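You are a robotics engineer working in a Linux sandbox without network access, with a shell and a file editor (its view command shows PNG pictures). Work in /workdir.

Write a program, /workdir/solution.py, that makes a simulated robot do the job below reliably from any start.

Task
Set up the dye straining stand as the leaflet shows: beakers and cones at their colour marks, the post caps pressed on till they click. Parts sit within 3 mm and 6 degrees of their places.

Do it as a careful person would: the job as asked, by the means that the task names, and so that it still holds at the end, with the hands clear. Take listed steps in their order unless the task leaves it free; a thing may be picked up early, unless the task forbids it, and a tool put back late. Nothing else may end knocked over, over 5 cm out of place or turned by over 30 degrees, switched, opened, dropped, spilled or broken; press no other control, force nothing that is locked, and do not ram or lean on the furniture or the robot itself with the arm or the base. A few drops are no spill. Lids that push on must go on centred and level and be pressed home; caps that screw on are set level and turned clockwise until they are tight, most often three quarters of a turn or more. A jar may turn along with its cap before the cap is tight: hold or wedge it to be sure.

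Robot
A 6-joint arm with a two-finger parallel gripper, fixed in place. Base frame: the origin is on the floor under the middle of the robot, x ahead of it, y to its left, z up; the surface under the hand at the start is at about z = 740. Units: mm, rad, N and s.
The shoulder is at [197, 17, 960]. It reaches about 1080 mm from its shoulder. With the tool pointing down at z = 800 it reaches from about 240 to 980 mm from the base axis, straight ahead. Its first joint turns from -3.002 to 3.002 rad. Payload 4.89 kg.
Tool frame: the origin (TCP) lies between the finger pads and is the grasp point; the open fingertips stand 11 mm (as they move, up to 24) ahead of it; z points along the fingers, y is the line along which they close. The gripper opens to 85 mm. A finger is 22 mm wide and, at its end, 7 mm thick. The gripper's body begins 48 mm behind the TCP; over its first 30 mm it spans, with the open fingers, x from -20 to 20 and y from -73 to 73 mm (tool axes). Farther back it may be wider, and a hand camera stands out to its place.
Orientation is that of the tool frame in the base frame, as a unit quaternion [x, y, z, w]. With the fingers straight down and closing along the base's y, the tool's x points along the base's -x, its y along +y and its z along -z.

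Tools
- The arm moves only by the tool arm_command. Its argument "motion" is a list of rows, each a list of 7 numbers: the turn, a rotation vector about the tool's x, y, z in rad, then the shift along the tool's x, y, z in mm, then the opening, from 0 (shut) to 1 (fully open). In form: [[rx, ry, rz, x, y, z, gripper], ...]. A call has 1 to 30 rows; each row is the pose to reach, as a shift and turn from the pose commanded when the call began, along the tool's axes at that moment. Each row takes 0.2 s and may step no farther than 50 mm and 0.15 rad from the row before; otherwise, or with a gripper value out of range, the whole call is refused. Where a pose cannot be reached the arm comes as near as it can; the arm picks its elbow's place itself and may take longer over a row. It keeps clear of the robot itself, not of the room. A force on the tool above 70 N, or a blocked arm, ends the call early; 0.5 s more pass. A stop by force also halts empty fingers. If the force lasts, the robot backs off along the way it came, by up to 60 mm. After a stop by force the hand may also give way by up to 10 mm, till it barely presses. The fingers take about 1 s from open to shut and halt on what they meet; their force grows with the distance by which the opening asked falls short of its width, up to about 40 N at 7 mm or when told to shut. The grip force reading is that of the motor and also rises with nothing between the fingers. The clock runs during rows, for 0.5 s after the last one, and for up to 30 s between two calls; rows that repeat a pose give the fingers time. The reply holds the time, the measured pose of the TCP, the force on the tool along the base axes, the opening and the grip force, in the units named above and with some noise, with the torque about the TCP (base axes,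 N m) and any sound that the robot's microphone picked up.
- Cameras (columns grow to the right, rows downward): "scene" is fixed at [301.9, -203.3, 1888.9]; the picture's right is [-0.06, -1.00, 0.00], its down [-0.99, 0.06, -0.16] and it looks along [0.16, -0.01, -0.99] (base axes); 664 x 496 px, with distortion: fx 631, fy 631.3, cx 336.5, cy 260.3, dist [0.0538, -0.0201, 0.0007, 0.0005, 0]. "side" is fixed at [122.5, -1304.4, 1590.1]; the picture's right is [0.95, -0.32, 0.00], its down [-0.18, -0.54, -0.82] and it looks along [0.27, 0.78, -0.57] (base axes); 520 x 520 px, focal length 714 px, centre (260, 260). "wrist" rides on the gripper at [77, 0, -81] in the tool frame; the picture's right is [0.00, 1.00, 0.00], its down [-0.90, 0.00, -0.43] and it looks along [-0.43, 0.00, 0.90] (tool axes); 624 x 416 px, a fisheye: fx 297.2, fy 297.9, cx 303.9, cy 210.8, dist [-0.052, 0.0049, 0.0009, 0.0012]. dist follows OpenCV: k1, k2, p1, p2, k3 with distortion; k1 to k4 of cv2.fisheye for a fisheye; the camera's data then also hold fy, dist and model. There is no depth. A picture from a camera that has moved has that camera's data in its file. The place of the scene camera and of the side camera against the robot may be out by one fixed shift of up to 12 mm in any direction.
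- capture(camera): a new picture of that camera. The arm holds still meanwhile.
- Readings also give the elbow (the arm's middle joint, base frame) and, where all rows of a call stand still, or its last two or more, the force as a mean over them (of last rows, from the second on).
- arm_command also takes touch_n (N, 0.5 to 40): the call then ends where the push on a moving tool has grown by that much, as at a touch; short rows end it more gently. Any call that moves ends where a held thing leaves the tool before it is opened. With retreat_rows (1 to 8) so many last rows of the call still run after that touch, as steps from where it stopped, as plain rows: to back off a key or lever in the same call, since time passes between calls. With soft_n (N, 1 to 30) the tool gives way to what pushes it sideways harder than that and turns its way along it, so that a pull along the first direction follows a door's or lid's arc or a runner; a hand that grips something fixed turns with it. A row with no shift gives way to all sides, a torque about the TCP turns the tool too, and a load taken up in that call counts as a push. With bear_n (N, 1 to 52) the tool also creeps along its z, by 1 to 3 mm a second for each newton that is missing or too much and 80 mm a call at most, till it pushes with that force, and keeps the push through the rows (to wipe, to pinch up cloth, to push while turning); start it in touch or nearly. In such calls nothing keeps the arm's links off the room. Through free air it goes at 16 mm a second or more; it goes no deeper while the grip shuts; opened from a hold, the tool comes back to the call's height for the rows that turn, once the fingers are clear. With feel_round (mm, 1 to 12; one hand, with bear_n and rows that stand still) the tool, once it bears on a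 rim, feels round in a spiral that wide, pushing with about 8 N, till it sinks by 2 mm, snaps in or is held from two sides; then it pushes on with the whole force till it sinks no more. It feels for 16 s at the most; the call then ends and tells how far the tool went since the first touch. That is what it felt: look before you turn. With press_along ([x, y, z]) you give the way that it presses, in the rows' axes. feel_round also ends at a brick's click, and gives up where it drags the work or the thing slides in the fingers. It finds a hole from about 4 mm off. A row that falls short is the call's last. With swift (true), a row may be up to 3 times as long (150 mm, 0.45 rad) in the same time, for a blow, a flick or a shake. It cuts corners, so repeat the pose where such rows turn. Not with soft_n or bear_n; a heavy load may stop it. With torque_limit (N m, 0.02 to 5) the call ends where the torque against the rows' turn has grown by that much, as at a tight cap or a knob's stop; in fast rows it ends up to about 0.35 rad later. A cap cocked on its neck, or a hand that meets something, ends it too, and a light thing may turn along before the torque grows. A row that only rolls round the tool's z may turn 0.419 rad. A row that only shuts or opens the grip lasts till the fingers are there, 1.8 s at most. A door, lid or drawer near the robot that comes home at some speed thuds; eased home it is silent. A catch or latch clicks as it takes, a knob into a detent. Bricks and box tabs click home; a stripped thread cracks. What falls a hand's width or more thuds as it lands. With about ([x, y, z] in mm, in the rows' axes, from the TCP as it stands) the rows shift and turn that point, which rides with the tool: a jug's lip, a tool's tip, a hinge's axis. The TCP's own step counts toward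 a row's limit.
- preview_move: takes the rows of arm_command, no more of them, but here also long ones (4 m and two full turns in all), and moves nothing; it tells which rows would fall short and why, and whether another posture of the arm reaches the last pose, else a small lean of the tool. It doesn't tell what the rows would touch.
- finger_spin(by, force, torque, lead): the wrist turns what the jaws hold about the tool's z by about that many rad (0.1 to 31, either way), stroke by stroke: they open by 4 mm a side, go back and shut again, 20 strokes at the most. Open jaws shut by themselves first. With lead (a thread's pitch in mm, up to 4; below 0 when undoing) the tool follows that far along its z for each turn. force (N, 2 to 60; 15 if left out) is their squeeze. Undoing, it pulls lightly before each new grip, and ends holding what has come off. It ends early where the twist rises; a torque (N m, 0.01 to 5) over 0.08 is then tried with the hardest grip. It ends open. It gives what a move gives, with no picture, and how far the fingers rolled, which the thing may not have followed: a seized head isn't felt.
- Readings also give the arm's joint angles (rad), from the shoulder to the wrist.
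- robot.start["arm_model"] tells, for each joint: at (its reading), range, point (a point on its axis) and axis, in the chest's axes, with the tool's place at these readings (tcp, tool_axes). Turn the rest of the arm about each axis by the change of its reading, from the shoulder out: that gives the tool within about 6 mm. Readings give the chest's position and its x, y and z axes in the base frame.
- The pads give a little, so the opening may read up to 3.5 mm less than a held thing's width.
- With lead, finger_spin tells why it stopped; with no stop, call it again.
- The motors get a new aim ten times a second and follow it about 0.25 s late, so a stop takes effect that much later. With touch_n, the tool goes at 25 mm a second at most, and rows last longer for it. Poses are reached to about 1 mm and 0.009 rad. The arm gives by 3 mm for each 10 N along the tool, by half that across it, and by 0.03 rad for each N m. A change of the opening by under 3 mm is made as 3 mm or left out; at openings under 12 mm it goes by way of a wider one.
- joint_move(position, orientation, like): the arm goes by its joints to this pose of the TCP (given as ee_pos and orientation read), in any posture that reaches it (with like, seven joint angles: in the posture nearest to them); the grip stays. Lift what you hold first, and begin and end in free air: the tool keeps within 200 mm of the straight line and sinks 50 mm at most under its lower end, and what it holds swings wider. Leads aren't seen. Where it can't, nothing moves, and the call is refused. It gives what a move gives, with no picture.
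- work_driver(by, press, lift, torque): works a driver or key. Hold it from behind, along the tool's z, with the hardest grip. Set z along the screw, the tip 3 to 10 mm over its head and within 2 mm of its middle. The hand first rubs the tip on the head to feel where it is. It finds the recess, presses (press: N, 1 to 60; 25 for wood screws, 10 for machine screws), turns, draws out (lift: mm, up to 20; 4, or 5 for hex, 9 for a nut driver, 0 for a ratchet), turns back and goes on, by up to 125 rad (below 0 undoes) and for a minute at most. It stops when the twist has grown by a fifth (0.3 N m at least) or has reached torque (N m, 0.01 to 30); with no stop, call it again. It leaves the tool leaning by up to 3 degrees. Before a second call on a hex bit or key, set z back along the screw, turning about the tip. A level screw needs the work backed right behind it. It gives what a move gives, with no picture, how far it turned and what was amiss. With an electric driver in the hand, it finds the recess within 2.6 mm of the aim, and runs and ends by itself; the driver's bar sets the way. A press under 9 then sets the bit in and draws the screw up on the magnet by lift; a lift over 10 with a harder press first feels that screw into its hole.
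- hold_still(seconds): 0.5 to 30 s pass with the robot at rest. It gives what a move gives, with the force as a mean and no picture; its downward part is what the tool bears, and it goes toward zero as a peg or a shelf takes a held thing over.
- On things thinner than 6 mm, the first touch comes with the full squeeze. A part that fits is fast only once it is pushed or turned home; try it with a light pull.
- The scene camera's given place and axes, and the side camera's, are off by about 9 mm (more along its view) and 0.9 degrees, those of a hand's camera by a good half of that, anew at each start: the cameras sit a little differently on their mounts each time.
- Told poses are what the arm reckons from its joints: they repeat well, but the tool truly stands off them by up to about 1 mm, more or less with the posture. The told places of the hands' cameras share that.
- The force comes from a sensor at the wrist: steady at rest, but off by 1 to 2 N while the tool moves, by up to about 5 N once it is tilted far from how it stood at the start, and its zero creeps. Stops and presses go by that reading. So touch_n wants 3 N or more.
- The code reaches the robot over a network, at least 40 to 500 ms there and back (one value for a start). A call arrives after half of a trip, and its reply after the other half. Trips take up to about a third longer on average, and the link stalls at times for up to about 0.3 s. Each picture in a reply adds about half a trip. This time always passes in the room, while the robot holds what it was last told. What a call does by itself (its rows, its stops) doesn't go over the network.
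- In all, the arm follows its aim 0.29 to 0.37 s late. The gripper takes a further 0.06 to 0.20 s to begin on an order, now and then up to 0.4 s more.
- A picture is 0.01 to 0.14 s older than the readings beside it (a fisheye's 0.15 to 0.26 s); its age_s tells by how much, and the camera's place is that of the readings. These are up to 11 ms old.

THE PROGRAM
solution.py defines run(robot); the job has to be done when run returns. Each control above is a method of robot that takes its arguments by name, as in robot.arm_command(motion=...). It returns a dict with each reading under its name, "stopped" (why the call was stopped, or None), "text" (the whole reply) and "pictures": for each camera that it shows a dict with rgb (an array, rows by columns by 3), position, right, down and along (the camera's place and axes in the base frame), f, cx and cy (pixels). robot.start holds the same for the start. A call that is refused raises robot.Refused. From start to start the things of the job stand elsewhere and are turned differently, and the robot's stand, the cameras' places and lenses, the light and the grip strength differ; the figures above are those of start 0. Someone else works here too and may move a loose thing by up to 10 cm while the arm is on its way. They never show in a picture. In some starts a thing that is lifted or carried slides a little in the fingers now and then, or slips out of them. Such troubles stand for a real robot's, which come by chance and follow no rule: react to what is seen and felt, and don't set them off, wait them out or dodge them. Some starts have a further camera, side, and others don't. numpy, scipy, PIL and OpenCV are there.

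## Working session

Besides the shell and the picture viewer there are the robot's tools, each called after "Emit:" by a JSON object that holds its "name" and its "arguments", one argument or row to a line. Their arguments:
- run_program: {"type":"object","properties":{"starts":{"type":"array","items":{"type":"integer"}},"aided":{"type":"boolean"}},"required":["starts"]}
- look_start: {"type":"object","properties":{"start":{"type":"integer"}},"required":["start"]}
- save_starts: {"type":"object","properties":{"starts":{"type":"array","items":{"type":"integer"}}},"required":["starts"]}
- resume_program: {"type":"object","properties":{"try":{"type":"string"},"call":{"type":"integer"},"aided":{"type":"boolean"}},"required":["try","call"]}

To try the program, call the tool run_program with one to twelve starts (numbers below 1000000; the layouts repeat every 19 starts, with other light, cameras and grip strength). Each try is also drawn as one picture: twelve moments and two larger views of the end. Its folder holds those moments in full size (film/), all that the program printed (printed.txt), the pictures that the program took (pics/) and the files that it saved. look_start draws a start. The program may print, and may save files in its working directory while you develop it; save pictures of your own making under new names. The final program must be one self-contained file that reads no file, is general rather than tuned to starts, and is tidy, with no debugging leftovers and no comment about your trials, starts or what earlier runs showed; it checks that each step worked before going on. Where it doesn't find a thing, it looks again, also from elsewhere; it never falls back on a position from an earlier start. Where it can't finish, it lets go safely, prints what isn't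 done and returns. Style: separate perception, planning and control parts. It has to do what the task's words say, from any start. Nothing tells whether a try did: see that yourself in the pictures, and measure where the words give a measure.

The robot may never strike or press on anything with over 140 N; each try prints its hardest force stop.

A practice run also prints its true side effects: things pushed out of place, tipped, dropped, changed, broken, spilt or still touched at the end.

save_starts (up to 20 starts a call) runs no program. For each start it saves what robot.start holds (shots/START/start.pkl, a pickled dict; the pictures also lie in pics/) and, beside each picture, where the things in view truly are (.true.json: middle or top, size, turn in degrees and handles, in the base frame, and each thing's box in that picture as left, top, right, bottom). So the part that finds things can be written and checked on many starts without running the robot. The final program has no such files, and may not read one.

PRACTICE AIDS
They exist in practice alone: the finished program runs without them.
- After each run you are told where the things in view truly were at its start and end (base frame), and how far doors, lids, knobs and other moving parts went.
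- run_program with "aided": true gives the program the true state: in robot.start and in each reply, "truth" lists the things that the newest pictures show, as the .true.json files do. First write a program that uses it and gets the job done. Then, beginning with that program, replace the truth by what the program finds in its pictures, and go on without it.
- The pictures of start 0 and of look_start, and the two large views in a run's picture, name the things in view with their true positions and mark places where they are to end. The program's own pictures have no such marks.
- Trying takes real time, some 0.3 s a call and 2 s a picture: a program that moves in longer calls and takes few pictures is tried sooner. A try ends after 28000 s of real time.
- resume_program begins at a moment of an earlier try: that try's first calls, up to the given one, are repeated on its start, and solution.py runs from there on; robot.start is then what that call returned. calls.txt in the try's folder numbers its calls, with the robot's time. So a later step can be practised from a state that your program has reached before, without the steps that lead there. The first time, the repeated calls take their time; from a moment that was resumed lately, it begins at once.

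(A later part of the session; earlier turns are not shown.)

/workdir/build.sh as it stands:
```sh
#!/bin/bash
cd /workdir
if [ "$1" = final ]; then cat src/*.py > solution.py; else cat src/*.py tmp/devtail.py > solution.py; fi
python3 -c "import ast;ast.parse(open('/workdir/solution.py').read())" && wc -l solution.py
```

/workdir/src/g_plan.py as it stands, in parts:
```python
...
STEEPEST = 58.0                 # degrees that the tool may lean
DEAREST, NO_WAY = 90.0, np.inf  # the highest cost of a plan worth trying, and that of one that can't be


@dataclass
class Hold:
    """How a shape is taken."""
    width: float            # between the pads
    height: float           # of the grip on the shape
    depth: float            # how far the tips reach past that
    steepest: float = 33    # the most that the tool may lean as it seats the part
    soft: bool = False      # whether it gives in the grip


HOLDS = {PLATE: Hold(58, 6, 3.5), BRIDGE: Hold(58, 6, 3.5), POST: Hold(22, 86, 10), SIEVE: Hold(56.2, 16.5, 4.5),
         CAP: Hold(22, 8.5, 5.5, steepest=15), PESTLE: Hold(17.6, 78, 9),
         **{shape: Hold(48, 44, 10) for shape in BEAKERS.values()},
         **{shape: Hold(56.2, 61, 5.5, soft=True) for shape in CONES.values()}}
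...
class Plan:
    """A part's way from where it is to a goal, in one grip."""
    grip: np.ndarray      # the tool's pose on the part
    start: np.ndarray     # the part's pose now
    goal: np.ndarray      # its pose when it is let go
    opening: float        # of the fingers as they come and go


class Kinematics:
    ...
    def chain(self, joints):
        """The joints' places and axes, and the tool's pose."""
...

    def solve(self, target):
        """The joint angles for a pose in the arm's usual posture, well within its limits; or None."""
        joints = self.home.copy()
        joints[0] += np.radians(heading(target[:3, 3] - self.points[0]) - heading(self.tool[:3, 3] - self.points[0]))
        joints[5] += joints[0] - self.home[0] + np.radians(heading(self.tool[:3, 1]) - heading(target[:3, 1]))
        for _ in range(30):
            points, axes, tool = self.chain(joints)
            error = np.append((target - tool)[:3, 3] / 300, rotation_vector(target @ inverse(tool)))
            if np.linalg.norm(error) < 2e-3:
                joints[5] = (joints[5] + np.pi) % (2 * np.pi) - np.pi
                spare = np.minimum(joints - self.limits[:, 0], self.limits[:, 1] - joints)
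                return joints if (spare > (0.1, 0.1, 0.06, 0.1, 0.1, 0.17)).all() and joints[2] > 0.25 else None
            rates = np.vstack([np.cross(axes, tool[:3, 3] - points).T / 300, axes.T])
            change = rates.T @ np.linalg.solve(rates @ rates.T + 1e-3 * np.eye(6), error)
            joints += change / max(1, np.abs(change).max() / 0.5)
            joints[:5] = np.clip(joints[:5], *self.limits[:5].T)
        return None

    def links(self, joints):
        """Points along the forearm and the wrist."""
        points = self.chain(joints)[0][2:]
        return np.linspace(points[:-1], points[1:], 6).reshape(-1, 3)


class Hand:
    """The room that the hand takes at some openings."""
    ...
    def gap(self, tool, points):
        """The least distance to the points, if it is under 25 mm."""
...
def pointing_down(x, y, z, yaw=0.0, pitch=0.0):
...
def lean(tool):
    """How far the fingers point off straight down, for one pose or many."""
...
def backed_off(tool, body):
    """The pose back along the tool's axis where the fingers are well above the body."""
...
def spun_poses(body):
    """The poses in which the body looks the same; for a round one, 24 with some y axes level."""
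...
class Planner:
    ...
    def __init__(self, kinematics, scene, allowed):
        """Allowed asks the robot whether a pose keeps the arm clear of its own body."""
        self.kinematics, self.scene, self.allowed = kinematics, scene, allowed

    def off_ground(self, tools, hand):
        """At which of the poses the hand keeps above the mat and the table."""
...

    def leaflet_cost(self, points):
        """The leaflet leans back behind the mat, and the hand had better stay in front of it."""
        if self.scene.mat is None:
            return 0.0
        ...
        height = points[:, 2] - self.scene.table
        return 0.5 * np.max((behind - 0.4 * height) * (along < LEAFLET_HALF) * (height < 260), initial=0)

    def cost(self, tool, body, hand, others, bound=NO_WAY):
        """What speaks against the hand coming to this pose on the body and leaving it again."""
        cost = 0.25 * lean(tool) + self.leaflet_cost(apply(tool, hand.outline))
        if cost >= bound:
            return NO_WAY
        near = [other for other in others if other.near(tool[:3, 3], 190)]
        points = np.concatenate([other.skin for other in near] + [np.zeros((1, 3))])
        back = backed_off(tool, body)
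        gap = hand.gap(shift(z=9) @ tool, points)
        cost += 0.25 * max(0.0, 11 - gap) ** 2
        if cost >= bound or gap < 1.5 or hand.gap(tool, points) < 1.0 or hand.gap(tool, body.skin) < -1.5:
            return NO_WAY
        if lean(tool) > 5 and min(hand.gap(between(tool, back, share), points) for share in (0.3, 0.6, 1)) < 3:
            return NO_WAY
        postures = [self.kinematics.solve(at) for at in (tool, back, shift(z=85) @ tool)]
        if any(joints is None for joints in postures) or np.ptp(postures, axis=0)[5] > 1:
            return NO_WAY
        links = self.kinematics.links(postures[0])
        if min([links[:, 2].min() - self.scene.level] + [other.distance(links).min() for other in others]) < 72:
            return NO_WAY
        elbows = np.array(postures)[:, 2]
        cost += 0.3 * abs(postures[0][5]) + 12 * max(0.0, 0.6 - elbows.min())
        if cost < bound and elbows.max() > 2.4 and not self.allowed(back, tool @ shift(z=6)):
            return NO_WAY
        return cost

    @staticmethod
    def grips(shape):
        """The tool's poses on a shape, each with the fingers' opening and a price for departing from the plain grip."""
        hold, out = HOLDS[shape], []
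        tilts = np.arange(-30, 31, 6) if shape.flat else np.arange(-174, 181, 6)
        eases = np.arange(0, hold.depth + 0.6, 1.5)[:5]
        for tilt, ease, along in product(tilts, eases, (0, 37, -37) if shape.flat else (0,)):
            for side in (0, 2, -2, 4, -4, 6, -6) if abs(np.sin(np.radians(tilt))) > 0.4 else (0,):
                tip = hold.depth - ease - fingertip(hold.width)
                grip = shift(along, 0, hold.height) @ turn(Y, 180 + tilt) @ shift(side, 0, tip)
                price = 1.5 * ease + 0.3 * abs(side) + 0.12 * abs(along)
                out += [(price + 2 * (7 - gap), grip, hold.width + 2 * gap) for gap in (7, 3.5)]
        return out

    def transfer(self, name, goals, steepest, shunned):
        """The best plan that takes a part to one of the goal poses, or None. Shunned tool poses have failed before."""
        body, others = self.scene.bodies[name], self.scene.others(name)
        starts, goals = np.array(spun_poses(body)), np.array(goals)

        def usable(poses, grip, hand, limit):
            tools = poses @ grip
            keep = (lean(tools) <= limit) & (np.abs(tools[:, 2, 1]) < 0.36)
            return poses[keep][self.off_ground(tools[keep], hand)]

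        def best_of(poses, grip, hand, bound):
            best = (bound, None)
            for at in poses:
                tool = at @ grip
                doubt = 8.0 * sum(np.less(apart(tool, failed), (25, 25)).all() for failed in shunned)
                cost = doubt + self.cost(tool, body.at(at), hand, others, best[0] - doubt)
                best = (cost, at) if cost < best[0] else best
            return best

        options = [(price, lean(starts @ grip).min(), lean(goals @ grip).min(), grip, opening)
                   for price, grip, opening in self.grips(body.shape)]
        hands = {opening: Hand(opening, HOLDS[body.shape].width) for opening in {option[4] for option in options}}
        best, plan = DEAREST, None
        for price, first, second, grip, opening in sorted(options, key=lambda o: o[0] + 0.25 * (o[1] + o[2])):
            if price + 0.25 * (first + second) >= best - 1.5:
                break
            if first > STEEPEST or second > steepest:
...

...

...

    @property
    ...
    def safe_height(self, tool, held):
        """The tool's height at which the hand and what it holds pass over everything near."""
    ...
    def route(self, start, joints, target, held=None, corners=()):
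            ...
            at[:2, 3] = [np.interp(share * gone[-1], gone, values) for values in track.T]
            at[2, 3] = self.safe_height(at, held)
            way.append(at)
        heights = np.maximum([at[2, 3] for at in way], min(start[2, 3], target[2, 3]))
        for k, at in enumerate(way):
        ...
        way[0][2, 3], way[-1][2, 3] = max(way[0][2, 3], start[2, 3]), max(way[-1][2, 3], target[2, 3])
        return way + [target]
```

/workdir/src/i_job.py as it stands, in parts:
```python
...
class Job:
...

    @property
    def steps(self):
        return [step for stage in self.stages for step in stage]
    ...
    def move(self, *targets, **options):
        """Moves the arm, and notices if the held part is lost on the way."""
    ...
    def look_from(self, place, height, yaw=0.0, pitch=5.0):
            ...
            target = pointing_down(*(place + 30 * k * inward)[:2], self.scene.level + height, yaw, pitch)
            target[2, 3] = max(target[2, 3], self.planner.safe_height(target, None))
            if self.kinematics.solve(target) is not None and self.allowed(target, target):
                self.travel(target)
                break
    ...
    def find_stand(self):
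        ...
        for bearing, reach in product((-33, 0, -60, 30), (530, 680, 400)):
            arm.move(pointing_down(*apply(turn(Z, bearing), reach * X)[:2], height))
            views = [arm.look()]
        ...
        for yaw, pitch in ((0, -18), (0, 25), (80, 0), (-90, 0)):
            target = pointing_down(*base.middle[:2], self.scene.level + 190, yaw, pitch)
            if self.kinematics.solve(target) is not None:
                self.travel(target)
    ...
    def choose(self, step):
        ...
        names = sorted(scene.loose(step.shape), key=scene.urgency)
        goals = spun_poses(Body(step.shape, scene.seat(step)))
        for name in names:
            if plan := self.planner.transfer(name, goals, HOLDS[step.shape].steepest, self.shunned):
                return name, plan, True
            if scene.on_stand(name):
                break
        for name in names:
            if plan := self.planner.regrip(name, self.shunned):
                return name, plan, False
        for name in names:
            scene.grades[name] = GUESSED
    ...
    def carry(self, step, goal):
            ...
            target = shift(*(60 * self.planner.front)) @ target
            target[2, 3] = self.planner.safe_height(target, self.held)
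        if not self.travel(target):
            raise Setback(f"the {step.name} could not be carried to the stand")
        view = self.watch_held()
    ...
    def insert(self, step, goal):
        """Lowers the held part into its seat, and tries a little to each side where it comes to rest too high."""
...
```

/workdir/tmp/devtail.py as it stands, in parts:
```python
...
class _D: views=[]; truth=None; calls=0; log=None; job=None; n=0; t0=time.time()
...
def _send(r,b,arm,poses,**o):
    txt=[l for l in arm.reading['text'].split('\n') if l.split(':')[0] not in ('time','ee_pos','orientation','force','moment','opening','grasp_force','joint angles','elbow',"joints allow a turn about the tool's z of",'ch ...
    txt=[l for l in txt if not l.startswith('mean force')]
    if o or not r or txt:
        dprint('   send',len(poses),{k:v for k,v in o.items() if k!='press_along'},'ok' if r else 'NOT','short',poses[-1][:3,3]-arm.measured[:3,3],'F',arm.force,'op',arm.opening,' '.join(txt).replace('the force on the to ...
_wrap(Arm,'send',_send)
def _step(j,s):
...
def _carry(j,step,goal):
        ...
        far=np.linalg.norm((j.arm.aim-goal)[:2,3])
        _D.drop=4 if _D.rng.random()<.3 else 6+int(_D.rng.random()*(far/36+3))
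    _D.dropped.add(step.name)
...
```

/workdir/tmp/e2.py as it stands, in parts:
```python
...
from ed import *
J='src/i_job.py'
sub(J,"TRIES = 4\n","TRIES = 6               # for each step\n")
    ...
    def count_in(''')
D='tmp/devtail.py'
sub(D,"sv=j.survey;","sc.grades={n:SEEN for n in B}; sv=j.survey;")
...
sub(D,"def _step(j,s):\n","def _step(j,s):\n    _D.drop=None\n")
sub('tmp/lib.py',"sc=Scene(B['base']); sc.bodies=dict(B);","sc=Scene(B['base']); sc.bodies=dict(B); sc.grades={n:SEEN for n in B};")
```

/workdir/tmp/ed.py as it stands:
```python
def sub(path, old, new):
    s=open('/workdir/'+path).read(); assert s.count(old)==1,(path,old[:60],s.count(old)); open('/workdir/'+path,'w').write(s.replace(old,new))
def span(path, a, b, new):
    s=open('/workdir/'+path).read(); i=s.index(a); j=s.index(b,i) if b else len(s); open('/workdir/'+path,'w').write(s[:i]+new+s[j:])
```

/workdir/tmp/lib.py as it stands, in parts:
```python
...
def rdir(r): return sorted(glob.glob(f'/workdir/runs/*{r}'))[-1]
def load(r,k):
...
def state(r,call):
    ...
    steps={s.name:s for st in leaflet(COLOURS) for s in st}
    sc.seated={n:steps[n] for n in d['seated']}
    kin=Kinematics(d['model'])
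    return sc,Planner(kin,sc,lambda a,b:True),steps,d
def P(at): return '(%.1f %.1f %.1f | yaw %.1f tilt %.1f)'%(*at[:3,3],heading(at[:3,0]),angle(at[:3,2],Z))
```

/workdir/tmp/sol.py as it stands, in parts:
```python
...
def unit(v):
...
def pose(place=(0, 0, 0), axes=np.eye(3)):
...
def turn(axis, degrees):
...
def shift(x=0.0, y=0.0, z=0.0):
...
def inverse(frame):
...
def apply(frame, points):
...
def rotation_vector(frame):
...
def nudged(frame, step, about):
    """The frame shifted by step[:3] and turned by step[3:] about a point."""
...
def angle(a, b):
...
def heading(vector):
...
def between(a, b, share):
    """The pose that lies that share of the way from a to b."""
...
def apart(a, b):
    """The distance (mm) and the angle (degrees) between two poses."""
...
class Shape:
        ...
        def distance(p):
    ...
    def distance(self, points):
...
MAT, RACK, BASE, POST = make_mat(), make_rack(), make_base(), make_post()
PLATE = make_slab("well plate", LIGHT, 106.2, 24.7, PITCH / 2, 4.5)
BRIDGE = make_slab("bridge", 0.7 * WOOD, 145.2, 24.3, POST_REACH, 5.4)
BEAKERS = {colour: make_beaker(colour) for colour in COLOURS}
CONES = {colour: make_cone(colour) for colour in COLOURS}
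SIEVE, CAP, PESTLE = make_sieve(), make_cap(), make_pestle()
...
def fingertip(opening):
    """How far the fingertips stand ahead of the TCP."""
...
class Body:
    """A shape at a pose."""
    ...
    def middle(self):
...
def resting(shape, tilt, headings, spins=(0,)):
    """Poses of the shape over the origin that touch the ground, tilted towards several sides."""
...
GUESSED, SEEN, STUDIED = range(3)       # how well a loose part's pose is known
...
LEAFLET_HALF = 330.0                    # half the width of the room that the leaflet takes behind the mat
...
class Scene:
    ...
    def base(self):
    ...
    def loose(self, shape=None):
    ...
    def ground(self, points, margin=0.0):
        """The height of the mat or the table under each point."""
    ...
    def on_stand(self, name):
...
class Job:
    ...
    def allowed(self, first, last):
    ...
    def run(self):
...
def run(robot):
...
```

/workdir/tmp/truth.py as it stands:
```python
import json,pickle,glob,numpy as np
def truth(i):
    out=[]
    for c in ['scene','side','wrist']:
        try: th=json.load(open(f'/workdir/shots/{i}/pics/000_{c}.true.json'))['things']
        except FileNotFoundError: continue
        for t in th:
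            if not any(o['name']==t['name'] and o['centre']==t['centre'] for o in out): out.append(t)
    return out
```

View /workdir/tmp/a.png

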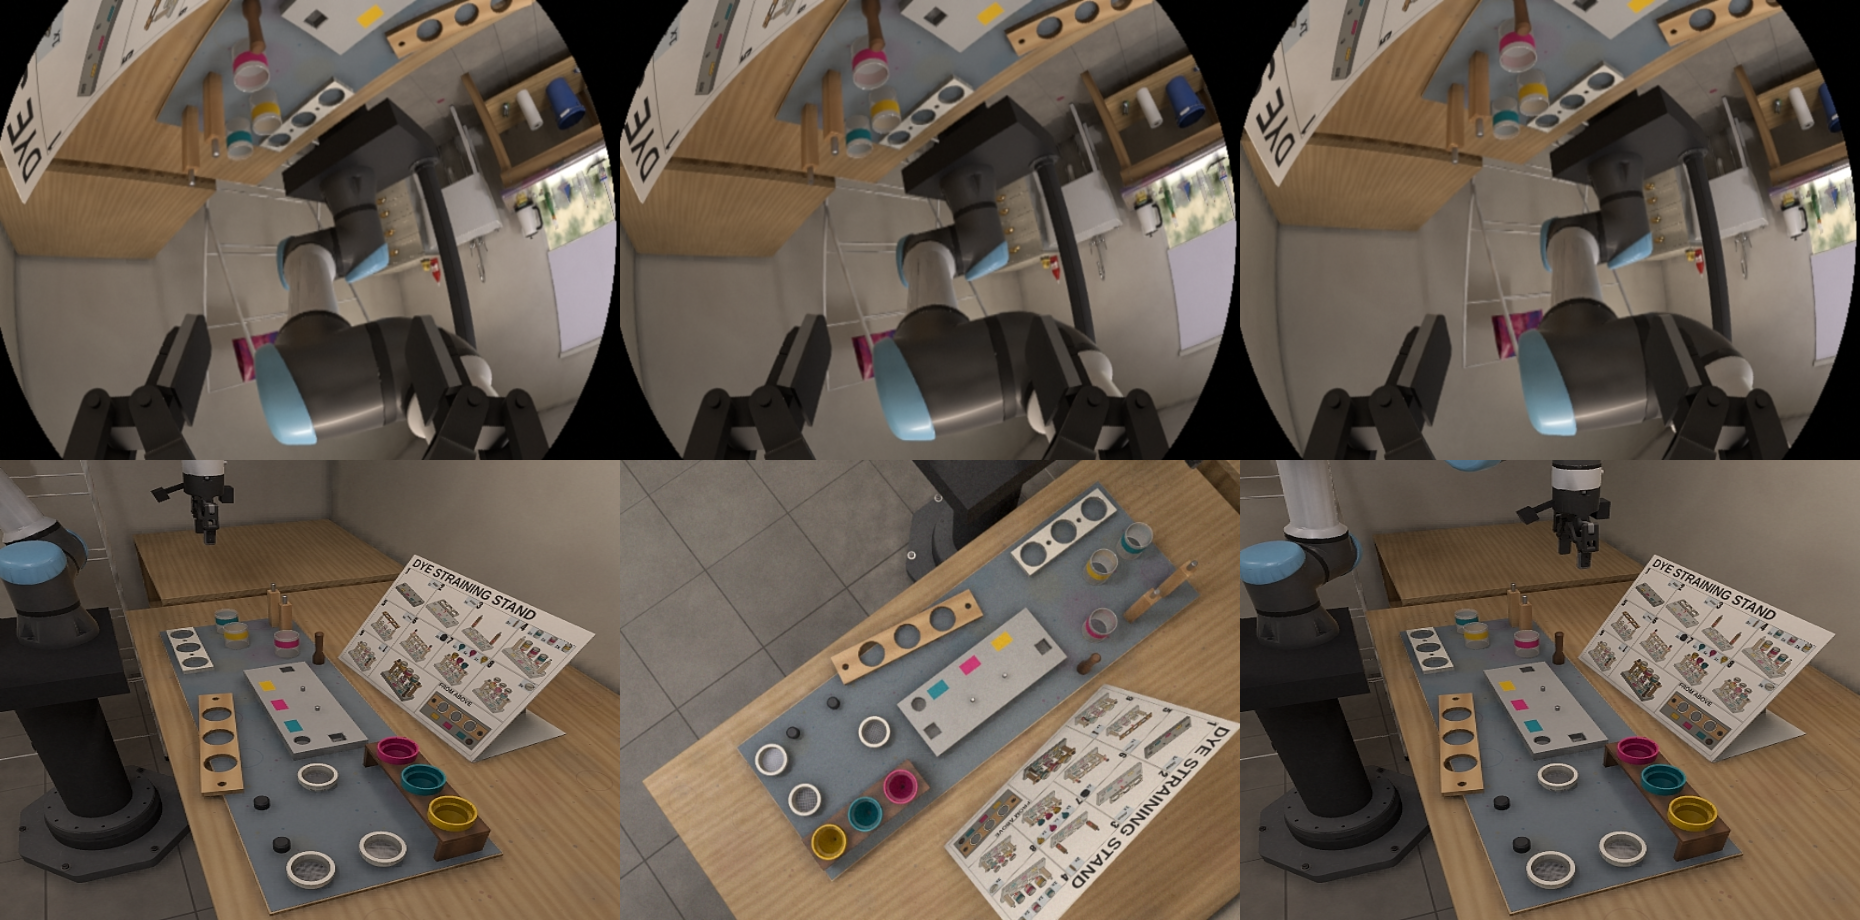

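```bash
cd /workdir && python3 - <<'EOF'
import json,glob
for s in range(19):
    T={}
    for f in glob.glob(f'shots/{s}/pics/*.true.json'):
        d=json.load(open(f)); d=d['things'] if isinstance(d,dict) else d
        for t in d: T[t['name']]=t.get('centre') or t.get('middle')
    print(s,[ (n,T.get(n)[:2]) for n in ('stand base','well plate','bridge') if T.get(n)])
EOF
cat > tmp/e4.py <<'EOF'
import sys; sys.path.insert(0,'/workdir/tmp')
from ed import *
G='src/g_plan.py'
sub(G,'''DEAREST, NO_WAY''','''LEAN_BACK = 0.17                # rad that the upper arm may lean back, into room that no camera shows
DEAREST, NO_WAY''')
sub(G,'''    soft: bool = False      # whether it gives in the grip
''','''    soft: bool = False      # whether it gives in the grip
    spare: tuple = ()       # other heights of the same width, for a part that lies cramped
''')
span(G,'HOLDS = {','@dataclass\nclass Plan','''HOLDS = {PLATE: Hold(58, 6, 3.5), BRIDGE: Hold(58, 6, 3.5), POST: Hold(22, 86, 10, spare=(99, 60, 30)),
         SIEVE: Hold(56.2, 16.5, 4.5), CAP: Hold(22, 8.5, 5.5, steepest=15), PESTLE: Hold(17.6, 78, 9),
         **{shape: Hold(48, 44, 10, spare=(29, 14)) for shape in BEAKERS.values()},
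         **{shape: Hold(56.2, 61, 5.5, soft=True) for shape in CONES.values()}}


''')
span(G,'    def solve(self','    def links','''    def reach(self, target):
        """The joint angles for a pose in the arm's usual posture, or None."""
        joints = self.home.copy()
        joints[0] += np.radians(heading(target[:3, 3] - self.points[0]) - heading(self.tool[:3, 3] - self.points[0]))
        joints[5] += joints[0] - self.home[0] + np.radians(heading(self.tool[:3, 1]) - heading(target[:3, 1]))
        for _ in range(30):
            points, axes, tool = self.chain(joints)
            error = np.append((target - tool)[:3, 3] / 300, rotation_vector(target @ inverse(tool)))
            if np.linalg.norm(error) < 2e-3:
                joints[5] = (joints[5] + np.pi) % (2 * np.pi) - np.pi
                return joints
            rates = np.vstack([np.cross(axes, tool[:3, 3] - points).T / 300, axes.T])
            change = rates.T @ np.linalg.solve(rates @ rates.T + 1e-3 * np.eye(6), error)
            joints += change / max(1, np.abs(change).max() / 0.5)
            joints[:5] = np.clip(joints[:5], *self.limits[:5].T)
        return None

    def solve(self, target):
        """The joint angles for a pose, if they keep well within their limits."""
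        joints = self.reach(target)
        if joints is None:
            return None
        spare = np.minimum(joints - self.limits[:, 0], self.limits[:, 1] - joints)
        return joints if (spare > (0.1, 0.1, 0.06, 0.1, 0.1, 0.17)).all() and joints[2] > 0.25 else None

    def eased(self, tool):
        """The pose with the wrist swung outward, as far as it takes to keep the upper arm from leaning back."""
        axis = unit(np.cross(Z, tool[:3, 3] - self.points[0]))
        for swing in np.radians(np.arange(0, 40, 2.5)):
            at = nudged(tool, np.append(0 * Z, swing * axis), tool[:3, 3])
            joints = self.reach(at)
            if joints is not None and joints[1] > -LEAN_BACK:
                return at
        return tool

''')
sub(G,'''    def leaflet_cost(self, points):
        """The leaflet leans back behind the mat, and the hand had better stay in front of it."""''','''    def leaflet_cost(self, points, radius=0.0):
        """The leaflet leans back behind the mat, and the arm had better stay in front of it."""''')
sub(G,'''        return 0.5 * np.max((behind - 0.4 * height) * (along < LEAFLET_HALF) * (height < 260), initial=0)
''','''        depth = (behind + radius - 0.4 * height) * (along < LEAFLET_HALF) * (height < 260 + radius)
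        return 0.03 * np.max(depth, initial=0) ** 2
''')
sub(G,'''        elbows = np.array(postures)[:, 2]
        cost += 0.3 * abs(postures[0][5]) + 12 * max(0.0, 0.6 - elbows.min())
''','''        shoulders, elbows = np.array(postures).T[1:3]
        cost += 0.3 * abs(postures[0][5]) + 12 * max(0.0, 0.6 - elbows.min())
        cost += 300 * max(0.0, -LEAN_BACK - shoulders.min()) + self.leaflet_cost(links, 60)
''')
span(G,'    @staticmethod\n    def grips','    @property\n    def front','''    @staticmethod
    def grips(body):
        """The tool's poses on a part, each with the fingers' opening and a price for departing from the plain grip."""
        shape, hold, out = body.shape, HOLDS[body.shape], []
        tilts = np.arange(-30, 31, 6) if shape.flat else np.arange(-174, 181, 6)
        eases = np.arange(0, hold.depth + 0.6, 1.5)[:5]
        heights = (hold.height, *(hold.spare if angle(body.axis, Z) > 30 else ()))
        for tilt, ease, along, height in product(tilts, eases, (0, 37, -37) if shape.flat else (0,), heights):
            for side in (0, 2, -2, 4, -4, 6, -6) if abs(np.sin(np.radians(tilt))) > 0.4 else (0,):
                tip = hold.depth - ease - fingertip(hold.width)
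                grip = shift(along, 0, height) @ turn(Y, 180 + tilt) @ shift(side, 0, tip)
                price = 1.5 * ease + 0.3 * abs(side) + 0.12 * abs(along) + 0.15 * abs(height - hold.height)
                out += [(price + 2 * (7 - gap), grip, hold.width + 2 * gap) for gap in (7, 3.5)]
        return out

    def transfer(self, body, others, goals, steepest=(STEEPEST, STEEPEST), shunned=()):
        """The best plan that takes a part to one of the goal poses, or None.

        Steepest limits the tool's lean at both ends. Shunned tool poses have failed before.
        """
        ends = np.array(spun_poses(body)), np.array(goals).reshape(-1, 4, 4)

        def usable(poses, grip, hand, limit):
            tools = poses @ grip
            keep = (lean(tools) <= limit) & (np.abs(tools[:, 2, 1]) < 0.36)
            return poses[keep][self.off_ground(tools[keep], hand)]

        def best_of(poses, grip, hand, bound):
            best = (bound, None)
            for at in poses:
                tool = at @ grip
                doubt = 8.0 * sum(np.less(apart(tool, failed), (25, 25)).all() for failed in shunned)
                cost = doubt + self.cost(tool, body.at(at), hand, others, best[0] - doubt)
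                best = (cost, at) if cost < best[0] else best
            return best

        options = [(price, *(lean(poses @ grip).min(initial=180) for poses in ends), grip, opening)
                   for price, grip, opening in self.grips(body)]
        hands = {opening: Hand(opening, HOLDS[body.shape].width) for opening in {option[4] for option in options}}
        best, plan = DEAREST, None
        for price, first, second, grip, opening in sorted(options, key=lambda o: o[0] + 0.25 * (o[1] + o[2])):
            if price + 0.25 * (first + second) >= best - 1.5:
                break
            if first > steepest[0] or second > steepest[1]:
                continue
            hand = hands[opening]
            firsts, seconds = (usable(poses, grip, hand, limit) for poses, limit in zip(ends, steepest))
            if len(firsts) and len(seconds):
                taking, start = best_of(firsts, grip, hand, best - price - 0.25 * second)
                if start is not None:
                    leaving, goal = best_of(seconds, grip, hand, best - price - taking)
                    if goal is not None:
                        best, plan = price + taking + leaving, Plan(grip, start, goal, opening, price + taking + leaving)
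        return plan

    def free_spots(self, others):
        """Places on the mat with room around them, the best first."""
        frame = (self.scene.mat or self.scene.base).pose
        grid = np.array([(x, y, 0) for x in range(-380, 381, 20) for y in range(-100, 101, 20)], float)
        spots = apply(frame, grid) * (1, 1, 0) + self.scene.level * Z
        room = np.min([other.distance(spots + rise * Z) for other in others for rise in (10, 50)], axis=0)
        reach = np.linalg.norm(spots[:, :2] - self.kinematics.points[0, :2], axis=1)
        merit = np.minimum(room, 120) - 0.3 * np.abs(reach - 480) - 0.2 * np.abs(grid[:, 1])
        chosen = []
        for k in np.argsort(-merit):
            if room[k] > 45 and all(np.linalg.norm(spots[k] - spot) > 70 for spot in chosen):
                chosen.append(spots[k])
        return chosen[:5]

    def placings(self, shape, tilt, spot, others):
        """The poses in which a part could rest at a spot, on the mat and clear of the others."""
        poses = resting(shape, tilt, 12, (0, 180)) if tilt else resting(shape, 0, 24)
        bodies = [Body(shape, pose(spot) @ at) for at in poses]
        return [body.pose for body in bodies
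                if self.scene.gap(body, others) > 12 and self.scene.ground(body.skin).min() == self.scene.level]

    def seating(self, name, seat, shunned):
        """A plan that takes a part straight to its seat."""
        body = self.scene.bodies[name]
        limits = (STEEPEST, HOLDS[body.shape].steepest)
        return self.transfer(body, self.scene.others(name), spun_poses(body.at(seat)), limits, shunned)

    def regrip(self, name, seat, shunned):
        """A plan that sets a part down where it can be taken better.

        That is upright, or else on its side and turned so that it can be raised from there.
        """
        body, others = self.scene.bodies[name], self.scene.others(name)
        shape, spots = body.shape, self.free_spots(others)

        def uprights(spot):
            return [] if shape.hanging else self.placings(shape, 0, spot, others)

        def best_lying(spot):
            ends = [(at, STEEPEST) for at in uprights(spot)[:1]] + [(seat, HOLDS[shape].steepest)] * bool(shape.hanging)
            lying = self.placings(shape, shape.lying, spot, others)
            plans = [self.transfer(body.at(at), others, lying, (limit, STEEPEST)) for at, limit in ends]
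            return [at for plan in plans if plan and plan.cost < 60 for at in spun_poses(body.at(plan.goal))]

        def any_lying(spot):
            return self.placings(shape, shape.lying, spot, others)

        for goals, spot in product([uprights] if shape.flat else [uprights, best_lying, any_lying], spots):
            if plan := self.transfer(body, others, goals(spot), shunned=shunned):
                return plan
        return None

''')
sub(G,'''    opening: float        # of the fingers as they come and go
''','''    opening: float        # of the fingers as they come and go
    cost: float
''')
sub(G,'''            at[2, 3] = self.safe_height(at, held)
''','''            at[2, 3] = self.safe_height(at, held)
            at[2, 3] = self.safe_height(self.kinematics.eased(at), held)
''')
sub(G,"        return way + [target]\n","        return [self.kinematics.eased(at) for at in way] + [target]\n")
J='src/i_job.py'
sub(J,'''        goals = spun_poses(Body(step.shape, scene.seat(step)))
        for name in names:
            if plan := self.planner.transfer(name, goals, HOLDS[step.shape].steepest, self.shunned):
                return name, plan, True
            if scene.on_stand(name):
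                break
        for name in names:
            if plan := self.planner.regrip(name, self.shunned):
                return name, plan, False
''','''        for name in names:
            if plan := self.planner.seating(name, scene.seat(step), self.shunned):
                return name, plan, True
            if plan := self.planner.regrip(name, scene.seat(step), self.shunned):
                return name, plan, False
''')
sub(J,'''            target[2, 3] = max(target[2, 3], self.planner.safe_height(target, None))
''','''            target[2, 3] = max(target[2, 3], self.planner.safe_height(target, None))
            target = self.kinematics.eased(target)
''')
sub(J,'''            arm.move(pointing_down(*apply(turn(Z, bearing), reach * X)[:2], height))''','''            arm.move(self.kinematics.eased(pointing_down(*apply(turn(Z, bearing), reach * X)[:2], height)))''')
sub(J,'''            target = pointing_down(*base.middle[:2], self.scene.level + 190, yaw, pitch)
''','''            target = self.kinematics.eased(pointing_down(*base.middle[:2], self.scene.level + 190, yaw, pitch))
''')
sub(J,'''            target[2, 3] = self.planner.safe_height(target, self.held)
''','''            target[2, 3] = self.planner.safe_height(target, self.held)
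            target = self.kinematics.eased(target)
''')
D='tmp/devtail.py'
sub(D,"    txt=[l for l in txt if not l.startswith('mean force')]\n","    txt=[l for l in txt if not l.startswith('mean force')]\n    js=[j for j in map(_D.job.kinematics.reach,poses[::2]+poses[-1:]) if j is not None]\n    if js and min(j[1] for j in js)<-.2: txt.append('SHOULDER %.2f'%min(j[1] for j in js))\n")
sub('tmp/lib.py',"    sc.seated={n:steps[n] for n in d['seated']}\n","    sc.seated={n:steps[n] for n in d['seated']}; sc.grades={n:SEEN for n in B}\n")
EOF
python3 tmp/e4.py && cat > tmp/t24.py <<'EOF'
from lib import *
def show(tag,p,t):
    print('  ',tag,'%.1fs'%(time.time()-t),p and ('cost %.0f lean %.0f/%.0f grip z %.0f open %.0f -> %s'%(p.cost,lean(p.start@p.grip),lean(p.goal@p.grip),apply(p.grip,fingertip(p.opening-10)*Z)[2],p.opening,P(p.goal))),flush=True)
for R,call,stepname,n in (('013_start33',166,'pink beaker','loose pink beaker 0'),('013_start2',84,'first post','loose post 0'),('013_start3',222,'teal beaker','loose teal beaker 0'),('013_start4',-1,'second post','loose post 0'),('013_start5',103,'second post','loose post 0')):
    if call<0: call=sorted(int(f.split('state')[-1][:-4]) for f in glob.glob(rdir(R)+'/state*'))[-2]
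    sc,pl,steps,d=state(R,call)
    if n not in sc.bodies: n=sc.loose(steps[stepname].shape)[0]
    seat=sc.seat(steps[stepname]); print(R,P(sc.bodies[n].pose),[s.round().tolist() for s in pl.free_spots(sc.others(n))])
    for k in range(4):
        t=time.time(); p=pl.seating(n,seat,[]); show('seat',p,t)
        if p: break
        t=time.time(); p=pl.regrip(n,seat,[]); show('regrip',p,t)
        if not p: break
        sc.bodies[n]=sc.bodies[n].at(p.goal)
EOF
cd tmp && timeout 570 python3 t24.py
```

```text
0 [('stand base', [483.0, -240.0]), ('well plate', [316.0, 166.0]), ('bridge', [348.0, -240.0])]
1 [('stand base', [430.0, -240.0]), ('well plate', [331.0, 59.0]), ('bridge', [274.0, -227.0])]
2 [('stand base', [530.0, -240.0]), ('well plate', [360.0, 54.0]), ('bridge', [358.0, -215.0])]
3 [('stand base', [430.0, -390.0]), ('well plate', [295.0, -85.0]), ('bridge', [277.0, -446.0])]
4 [('stand base', [480.0, -290.0]), ('well plate', [334.0, -23.0]), ('bridge', [345.0, -290.0])]
5 [('stand base', [535.0, -190.0]), ('well plate', [356.0, 189.0]), ('bridge', [366.0, -168.0])]
6 [('stand base', [530.0, -290.0]), ('well plate', [370.0, 77.0]), ('bridge', [395.0, -290.0])]
7 [('stand base', [532.0, -296.0]), ('well plate', [366.0, 53.0]), ('bridge', [387.0, -286.0])]
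8 [('stand base', [532.0, -378.0]), ('well plate', [377.0, -16.0]), ('bridge', [391.0, -391.0])]
9 [('stand base', [480.0, -190.0]), ('well plate', [335.0, 80.0]), ('bridge', [345.0, -190.0])]
10 [('stand base', [530.0, -240.0]), ('well plate', [358.0, 82.0]), ('bridge', [345.0, -211.0])]
11 [('stand base', [480.0, -290.0]), ('well plate', [345.0, 15.0]), ('bridge', [345.0, -290.0])]
12 [('stand base', [580.0, -390.0]), ('well plate', [461.0, -5.0]), ('bridge', [445.0, -390.0])]
13 [('stand base', [530.0, -240.0]), ('well plate', [395.0, 65.0]), ('bridge', [395.0, -240.0])]
14 [('stand base', [421.0, -242.0]), ('well plate', [244.0, 83.0]), ('bridge', [286.0, -246.0])]
15 [('stand base', [430.0, -190.0]), ('well plate', [283.0, 151.0]), ('bridge', [295.0, -190.0])]
16 [('stand base', [584.0, -194.0]), ('well plate', [423.0, 193.0]), ('bridge', [429.0, -111.0])]
17 [('stand base', [530.0, -290.0]), ('well plate', [395.0, 15.0]), ('bridge', [395.0, -290.0])]
18 [('stand base', [580.0, -190.0]), ('well plate', [431.0, 173.0]), ('bridge', [445.0, -190.0])]
013_start33 (419.0 -42.2 772.5 | yaw 76.2 tilt 90.0) [[482.0, 100.0, 749.0], [384.0, 17.0, 749.0], [304.0, 15.0, 749.0], [426.0, -42.0, 749.0], [346.0, -44.0, 749.0]]
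   seat 0.2s None
   regrip 28.4s cost 22 lean 23/18 grip z 11 open 62 -> (467.8 74.9 772.5 | yaw 12.2 tilt 90.0)
   seat 0.2s None
   regrip 0.4s cost 23 lean 54/36 grip z 36 open 62 -> (482.3 100.0 748.6 | yaw -45.0 tilt 0.0)
   seat 0.4s cost 0 lean 0/0 grip z 35 open 62 -> (438.6 -241.2 770.6 | yaw -45.0 tilt 0.1)
013_start2 (536.1 -105.8 786.6 | yaw -92.8 tilt 103.3) [[399.0, 139.0, 748.0], [420.0, -321.0, 748.0], [439.0, -21.0, 748.0], [399.0, 39.0, 748.0], [599.0, 79.0, 748.0]]
   seat 0.3s None
   regrip 19.4s cost 28 lean 14/24 grip z 32 open 36 -> (419.7 -253.9 759.4 | yaw 61.1 tilt 90.0)
   seat 0.3s None
   regrip 0.8s cost 27 lean 42/48 grip z 76 open 36 -> (399.2 139.1 748.4 | yaw -30.0 tilt 0.0)
   seat 0.3s cost 5 lean 6/6 grip z 76 open 36 -> (547.4 -112.5 754.3 | yaw 0.1 tilt 0.2)
013_start3 (348.3 -381.5 793.8 | yaw -85.0 tilt 89.5) [[501.0, -90.0, 749.0], [501.0, -10.0, 749.0], [421.0, -110.0, 749.0], [421.0, -30.0, 749.0], [361.0, -70.0, 749.0]]
   seat 0.2s None
   regrip 2.7s cost 28 lean 36/54 grip z 19 open 62 -> (500.6 -89.6 748.7 | yaw -150.0 tilt 0.0)
   seat 0.4s cost 0 lean 0/0 grip z 35 open 62 -> (448.5 -463.5 770.8 | yaw -60.0 tilt 0.2)
013_start4 (359.5 -87.8 757.4 | yaw 78.1 tilt 89.2) [[550.0, 29.0, 749.0], [390.0, 89.0, 749.0], [429.0, -91.0, 749.0], [350.0, -71.0, 749.0], [350.0, 29.0, 749.0]]
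   seat 0.3s None
   regrip 336.4s cost 22 lean 31/30 grip z 95 open 36 -> (549.5 -37.6 759.7 | yaw -118.9 tilt 90.0)
   seat 0.3s None
   regrip 3.5s cost 45 lean 36/54 grip z 26 open 36 -> (549.5 29.4 748.7 | yaw 60.0 tilt 0.0)
   seat 0.1s cost 0 lean 0/0 grip z 76 open 36 -> (496.9 -418.6 754.8 | yaw -90.0 tilt 0.2)
013_start5 (419.8 65.1 759.7 | yaw -2.5 tilt 90.0) [[401.0, 190.0, 748.0], [602.0, 112.0, 748.0], [402.0, 110.0, 748.0], [601.0, 192.0, 748.0], [402.0, 30.0, 748.0]]
   seat 0.3s None
   regrip 1.0s cost 31 lean 54/36 grip z 50 open 36 -> (400.8 189.7 748.4 | yaw -30.0 tilt 0.0)
   seat 0.1s cost 0 lean 0/0 grip z 76 open 36 -> (552.9 -317.1 754.4 | yaw -89.5 tilt 0.2)
```

```bash
cd /workdir/tmp && cat > t25.py <<'EOF'
from lib import *
import cProfile,pstats
for R,call,stepname in (('013_start4',-1,'second post'),('013_start33',166,'pink beaker')):
    if call<0: call=sorted(int(f.split('state')[-1][:-4]) for f in glob.glob(rdir(R)+'/state*'))[-2]
    sc,pl,steps,d=state(R,call); n=sc.loose(steps[stepname].shape)[0]
    b,o=sc.bodies[n],sc.others(n); sp=pl.free_spots(o)[0]
    cProfile.run('p=pl.transfer(b,o,pl.placings(b.shape,0,sp,o))','prof'); pstats.Stats('prof').sort_stats('cumtime').print_stats(9)
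EOF
python3 t25.py | grep -E "sol.py|seconds" | cut -c1-120
```

```text
         33044474 function calls (33042774 primitive calls) in 31.754 seconds
        1    0.037    0.037   31.738   31.738 /workdir/tmp/sol.py:1455(transfer)
      846    0.013    0.000   29.526    0.035 /workdir/tmp/sol.py:1467(best_of)
      846    0.054    0.000   29.509    0.035 /workdir/tmp/sol.py:1413(cost)
     2538    0.004    0.000   26.776    0.011 /workdir/tmp/sol.py:1322(solve)
     2538    1.821    0.001   26.772    0.011 /workdir/tmp/sol.py:1305(reach)
    76140    3.143    0.000   13.188    0.000 /workdir/tmp/sol.py:1296(chain)
   456840    1.936    0.000    5.953    0.000 /workdir/tmp/sol.py:57(nudged)
         1152877 function calls in 3.471 seconds
        1    0.021    0.021    3.462    3.462 /workdir/tmp/sol.py:1455(transfer)
     1262    0.012    0.000    2.023    0.002 /workdir/tmp/sol.py:1467(best_of)
     3014    0.023    0.000    2.007    0.001 /workdir/tmp/sol.py:1413(cost)
      703    0.427    0.001    1.640    0.002 /workdir/tmp/sol.py:1354(gap)
    14487    0.263    0.000    1.120    0.000 /workdir/tmp/sol.py:90(box_distance)
     5040    0.003    0.000    1.086    0.000 /workdir/tmp/sol.py:1486(<genexpr>)
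```

```bash
cd /workdir && cat > tmp/e5.py <<'EOF'
import sys; sys.path.insert(0,'/workdir/tmp')
from ed import *
G='src/g_plan.py'
sub(G,"        for _ in range(30):\n            points, axes, tool","        for _ in range(16):\n            points, axes, tool")
sub(G,'''                joints[5] = (joints[5] + np.pi) % (2 * np.pi) - np.pi
                return joints
''','''                joints[5] = (joints[5] + np.pi) % (2 * np.pi) - np.pi
                return joints if (self.spare(joints)[:5] > 0).all() else None
''')
sub(G,'''            joints[:5] = np.clip(joints[:5], *self.limits[:5].T)
''','''            joints[2] = max(joints[2], self.limits[2, 0])
''')
span(G,'    def solve(self','    def eased','''    def spare(self, joints):
        return np.minimum(joints - self.limits[:, 0], self.limits[:, 1] - joints)

    def solve(self, target):
        """The joint angles for a pose, if they keep well within their limits."""
        joints = self.reach(target)
        easy = joints is not None and (self.spare(joints) > (0.1, 0.1, 0.06, 0.1, 0.1, 0.17)).all() and joints[2] > 0.25
        return joints if easy else None

''')
span(G,'    def cost(self','    @staticmethod\n    def grips','''    def cost(self, tool, body, hand, others, bound=NO_WAY):
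        """What speaks against the hand coming to this pose on the body and leaving it again."""
        cost = 0.25 * lean(tool) + self.leaflet_cost(apply(tool, hand.outline))
        key = (*np.round(tool[:3, 3] / 6), *np.round(20 * tool[:3, 1:3]).ravel())
        if cost + self.arm_costs.get(key, 0) >= bound:
            return NO_WAY
        near = [other for other in others if other.near(tool[:3, 3], 190)]
        points = np.concatenate([other.skin for other in near] + [np.zeros((1, 3))])
        back = backed_off(tool, body)
        gap = hand.gap(shift(z=9) @ tool, points)
        cost += 0.25 * max(0.0, 11 - gap) ** 2
        if cost >= bound or gap < 1.5 or hand.gap(tool, points) < 1.0 or hand.gap(tool, body.skin) < -1.5:
            return NO_WAY
        if lean(tool) > 5 and min(hand.gap(between(tool, back, share), points) for share in (0.3, 0.6, 1)) < 3:
            return NO_WAY
        if key not in self.arm_costs:
            self.arm_costs[key] = self.arm_cost(tool, back, others)
        return cost + self.arm_costs[key]

    def arm_cost(self, tool, back, others):
        """What speaks against the arm's postures at a pose, backed off from it and lifted from it."""
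        postures = []
        for at in (tool, back, shift(z=85) @ tool):
            postures.append(self.kinematics.solve(at))
            if postures[-1] is None:
                return NO_WAY
        links = self.kinematics.links(postures[0])
        room = min([links[:, 2].min() - self.scene.level] + [other.distance(links).min() for other in others])
        _, shoulders, elbows, _, _, rolls = np.array(postures).T
        if room < 72 or np.ptp(rolls) > 1:
            return NO_WAY
        cost = 0.3 * abs(rolls[0]) + 12 * max(0.0, 0.6 - elbows.min()) + self.leaflet_cost(links, 60)
        cost += 300 * max(0.0, -LEAN_BACK - shoulders.min())
        return cost if cost > DEAREST or elbows.max() < 2.4 or self.allowed(back, tool @ shift(z=6)) else NO_WAY

''')
sub(G,'''self.kinematics, self.scene, self.allowed = kinematics, scene, allowed
''','''self.kinematics, self.scene, self.allowed = kinematics, scene, allowed
        self.arm_costs = {}     # by rounded tool pose, for the part at hand
''')
sub(G,'''        body = self.scene.bodies[name]
        limits = ''','''        body, self.arm_costs = self.scene.bodies[name], {}
        limits = ''')
EOF
python3 tmp/e5.py && cd tmp && timeout 570 python3 t24.py | cut -c1-110
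```

```text
013_start33 (419.0 -42.2 772.5 | yaw 76.2 tilt 90.0) [[482.0, 100.0, 749.0], [384.0, 17.0, 749.0], [304.0, 15.
   seat 0.2s None
   regrip 29.1s cost 22 lean 23/18 grip z 11 open 62 -> (467.8 74.9 772.5 | yaw 12.2 tilt 90.0)
   seat 0.2s None
   regrip 0.4s cost 23 lean 54/36 grip z 36 open 62 -> (482.3 100.0 748.6 | yaw -45.0 tilt 0.0)
   seat 0.4s cost 0 lean 0/0 grip z 35 open 62 -> (438.6 -241.2 770.6 | yaw -45.0 tilt 0.1)
013_start2 (536.1 -105.8 786.6 | yaw -92.8 tilt 103.3) [[399.0, 139.0, 748.0], [420.0, -321.0, 748.0], [439.0,
   seat 0.3s None
   regrip 17.8s cost 28 lean 14/24 grip z 32 open 36 -> (419.7 -253.9 759.4 | yaw 61.1 tilt 90.0)
   seat 0.3s None
   regrip 0.6s cost 27 lean 42/48 grip z 76 open 36 -> (399.2 139.1 748.4 | yaw -30.0 tilt 0.0)
   seat 0.2s cost 5 lean 6/6 grip z 76 open 36 -> (547.4 -112.5 754.3 | yaw 0.1 tilt 0.2)
013_start3 (348.3 -381.5 793.8 | yaw -85.0 tilt 89.5) [[501.0, -90.0, 749.0], [501.0, -10.0, 749.0], [421.0, -
   seat 0.2s None
   regrip 2.3s cost 28 lean 36/54 grip z 19 open 62 -> (500.6 -89.6 748.7 | yaw -150.0 tilt 0.0)
   seat 0.3s cost 0 lean 0/0 grip z 35 open 62 -> (448.5 -463.5 770.8 | yaw -60.0 tilt 0.2)
013_start4 (359.5 -87.8 757.4 | yaw 78.1 tilt 89.2) [[550.0, 29.0, 749.0], [390.0, 89.0, 749.0], [429.0, -91.0
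   seat 0.3s None
   regrip 62.4s cost 22 lean 31/30 grip z 95 open 36 -> (549.5 -37.6 759.7 | yaw -118.9 tilt 90.0)
   seat 0.3s None
   regrip 3.1s cost 45 lean 36/54 grip z 26 open 36 -> (549.5 29.4 748.7 | yaw 60.0 tilt 0.0)
   seat 0.1s cost 0 lean 0/0 grip z 76 open 36 -> (496.9 -418.6 754.8 | yaw -90.0 tilt 0.2)
013_start5 (419.8 65.1 759.7 | yaw -2.5 tilt 90.0) [[401.0, 190.0, 748.0], [602.0, 112.0, 748.0], [402.0, 110.
   seat 0.3s None
   regrip 0.9s cost 31 lean 54/36 grip z 50 open 36 -> (400.8 189.7 748.4 | yaw -30.0 tilt 0.0)
   seat 0.1s cost 0 lean 0/0 grip z 76 open 36 -> (552.9 -317.1 754.4 | yaw -89.5 tilt 0.2)
```

```bash
cd /workdir && sed -i 's/_D.drop=4 if _D.rng.random()<.3 else/_D.drop=4 if _D.rng.random()<.1 else/' tmp/devtail.py && ./build.sh
```

```text
2234 solution.py
```

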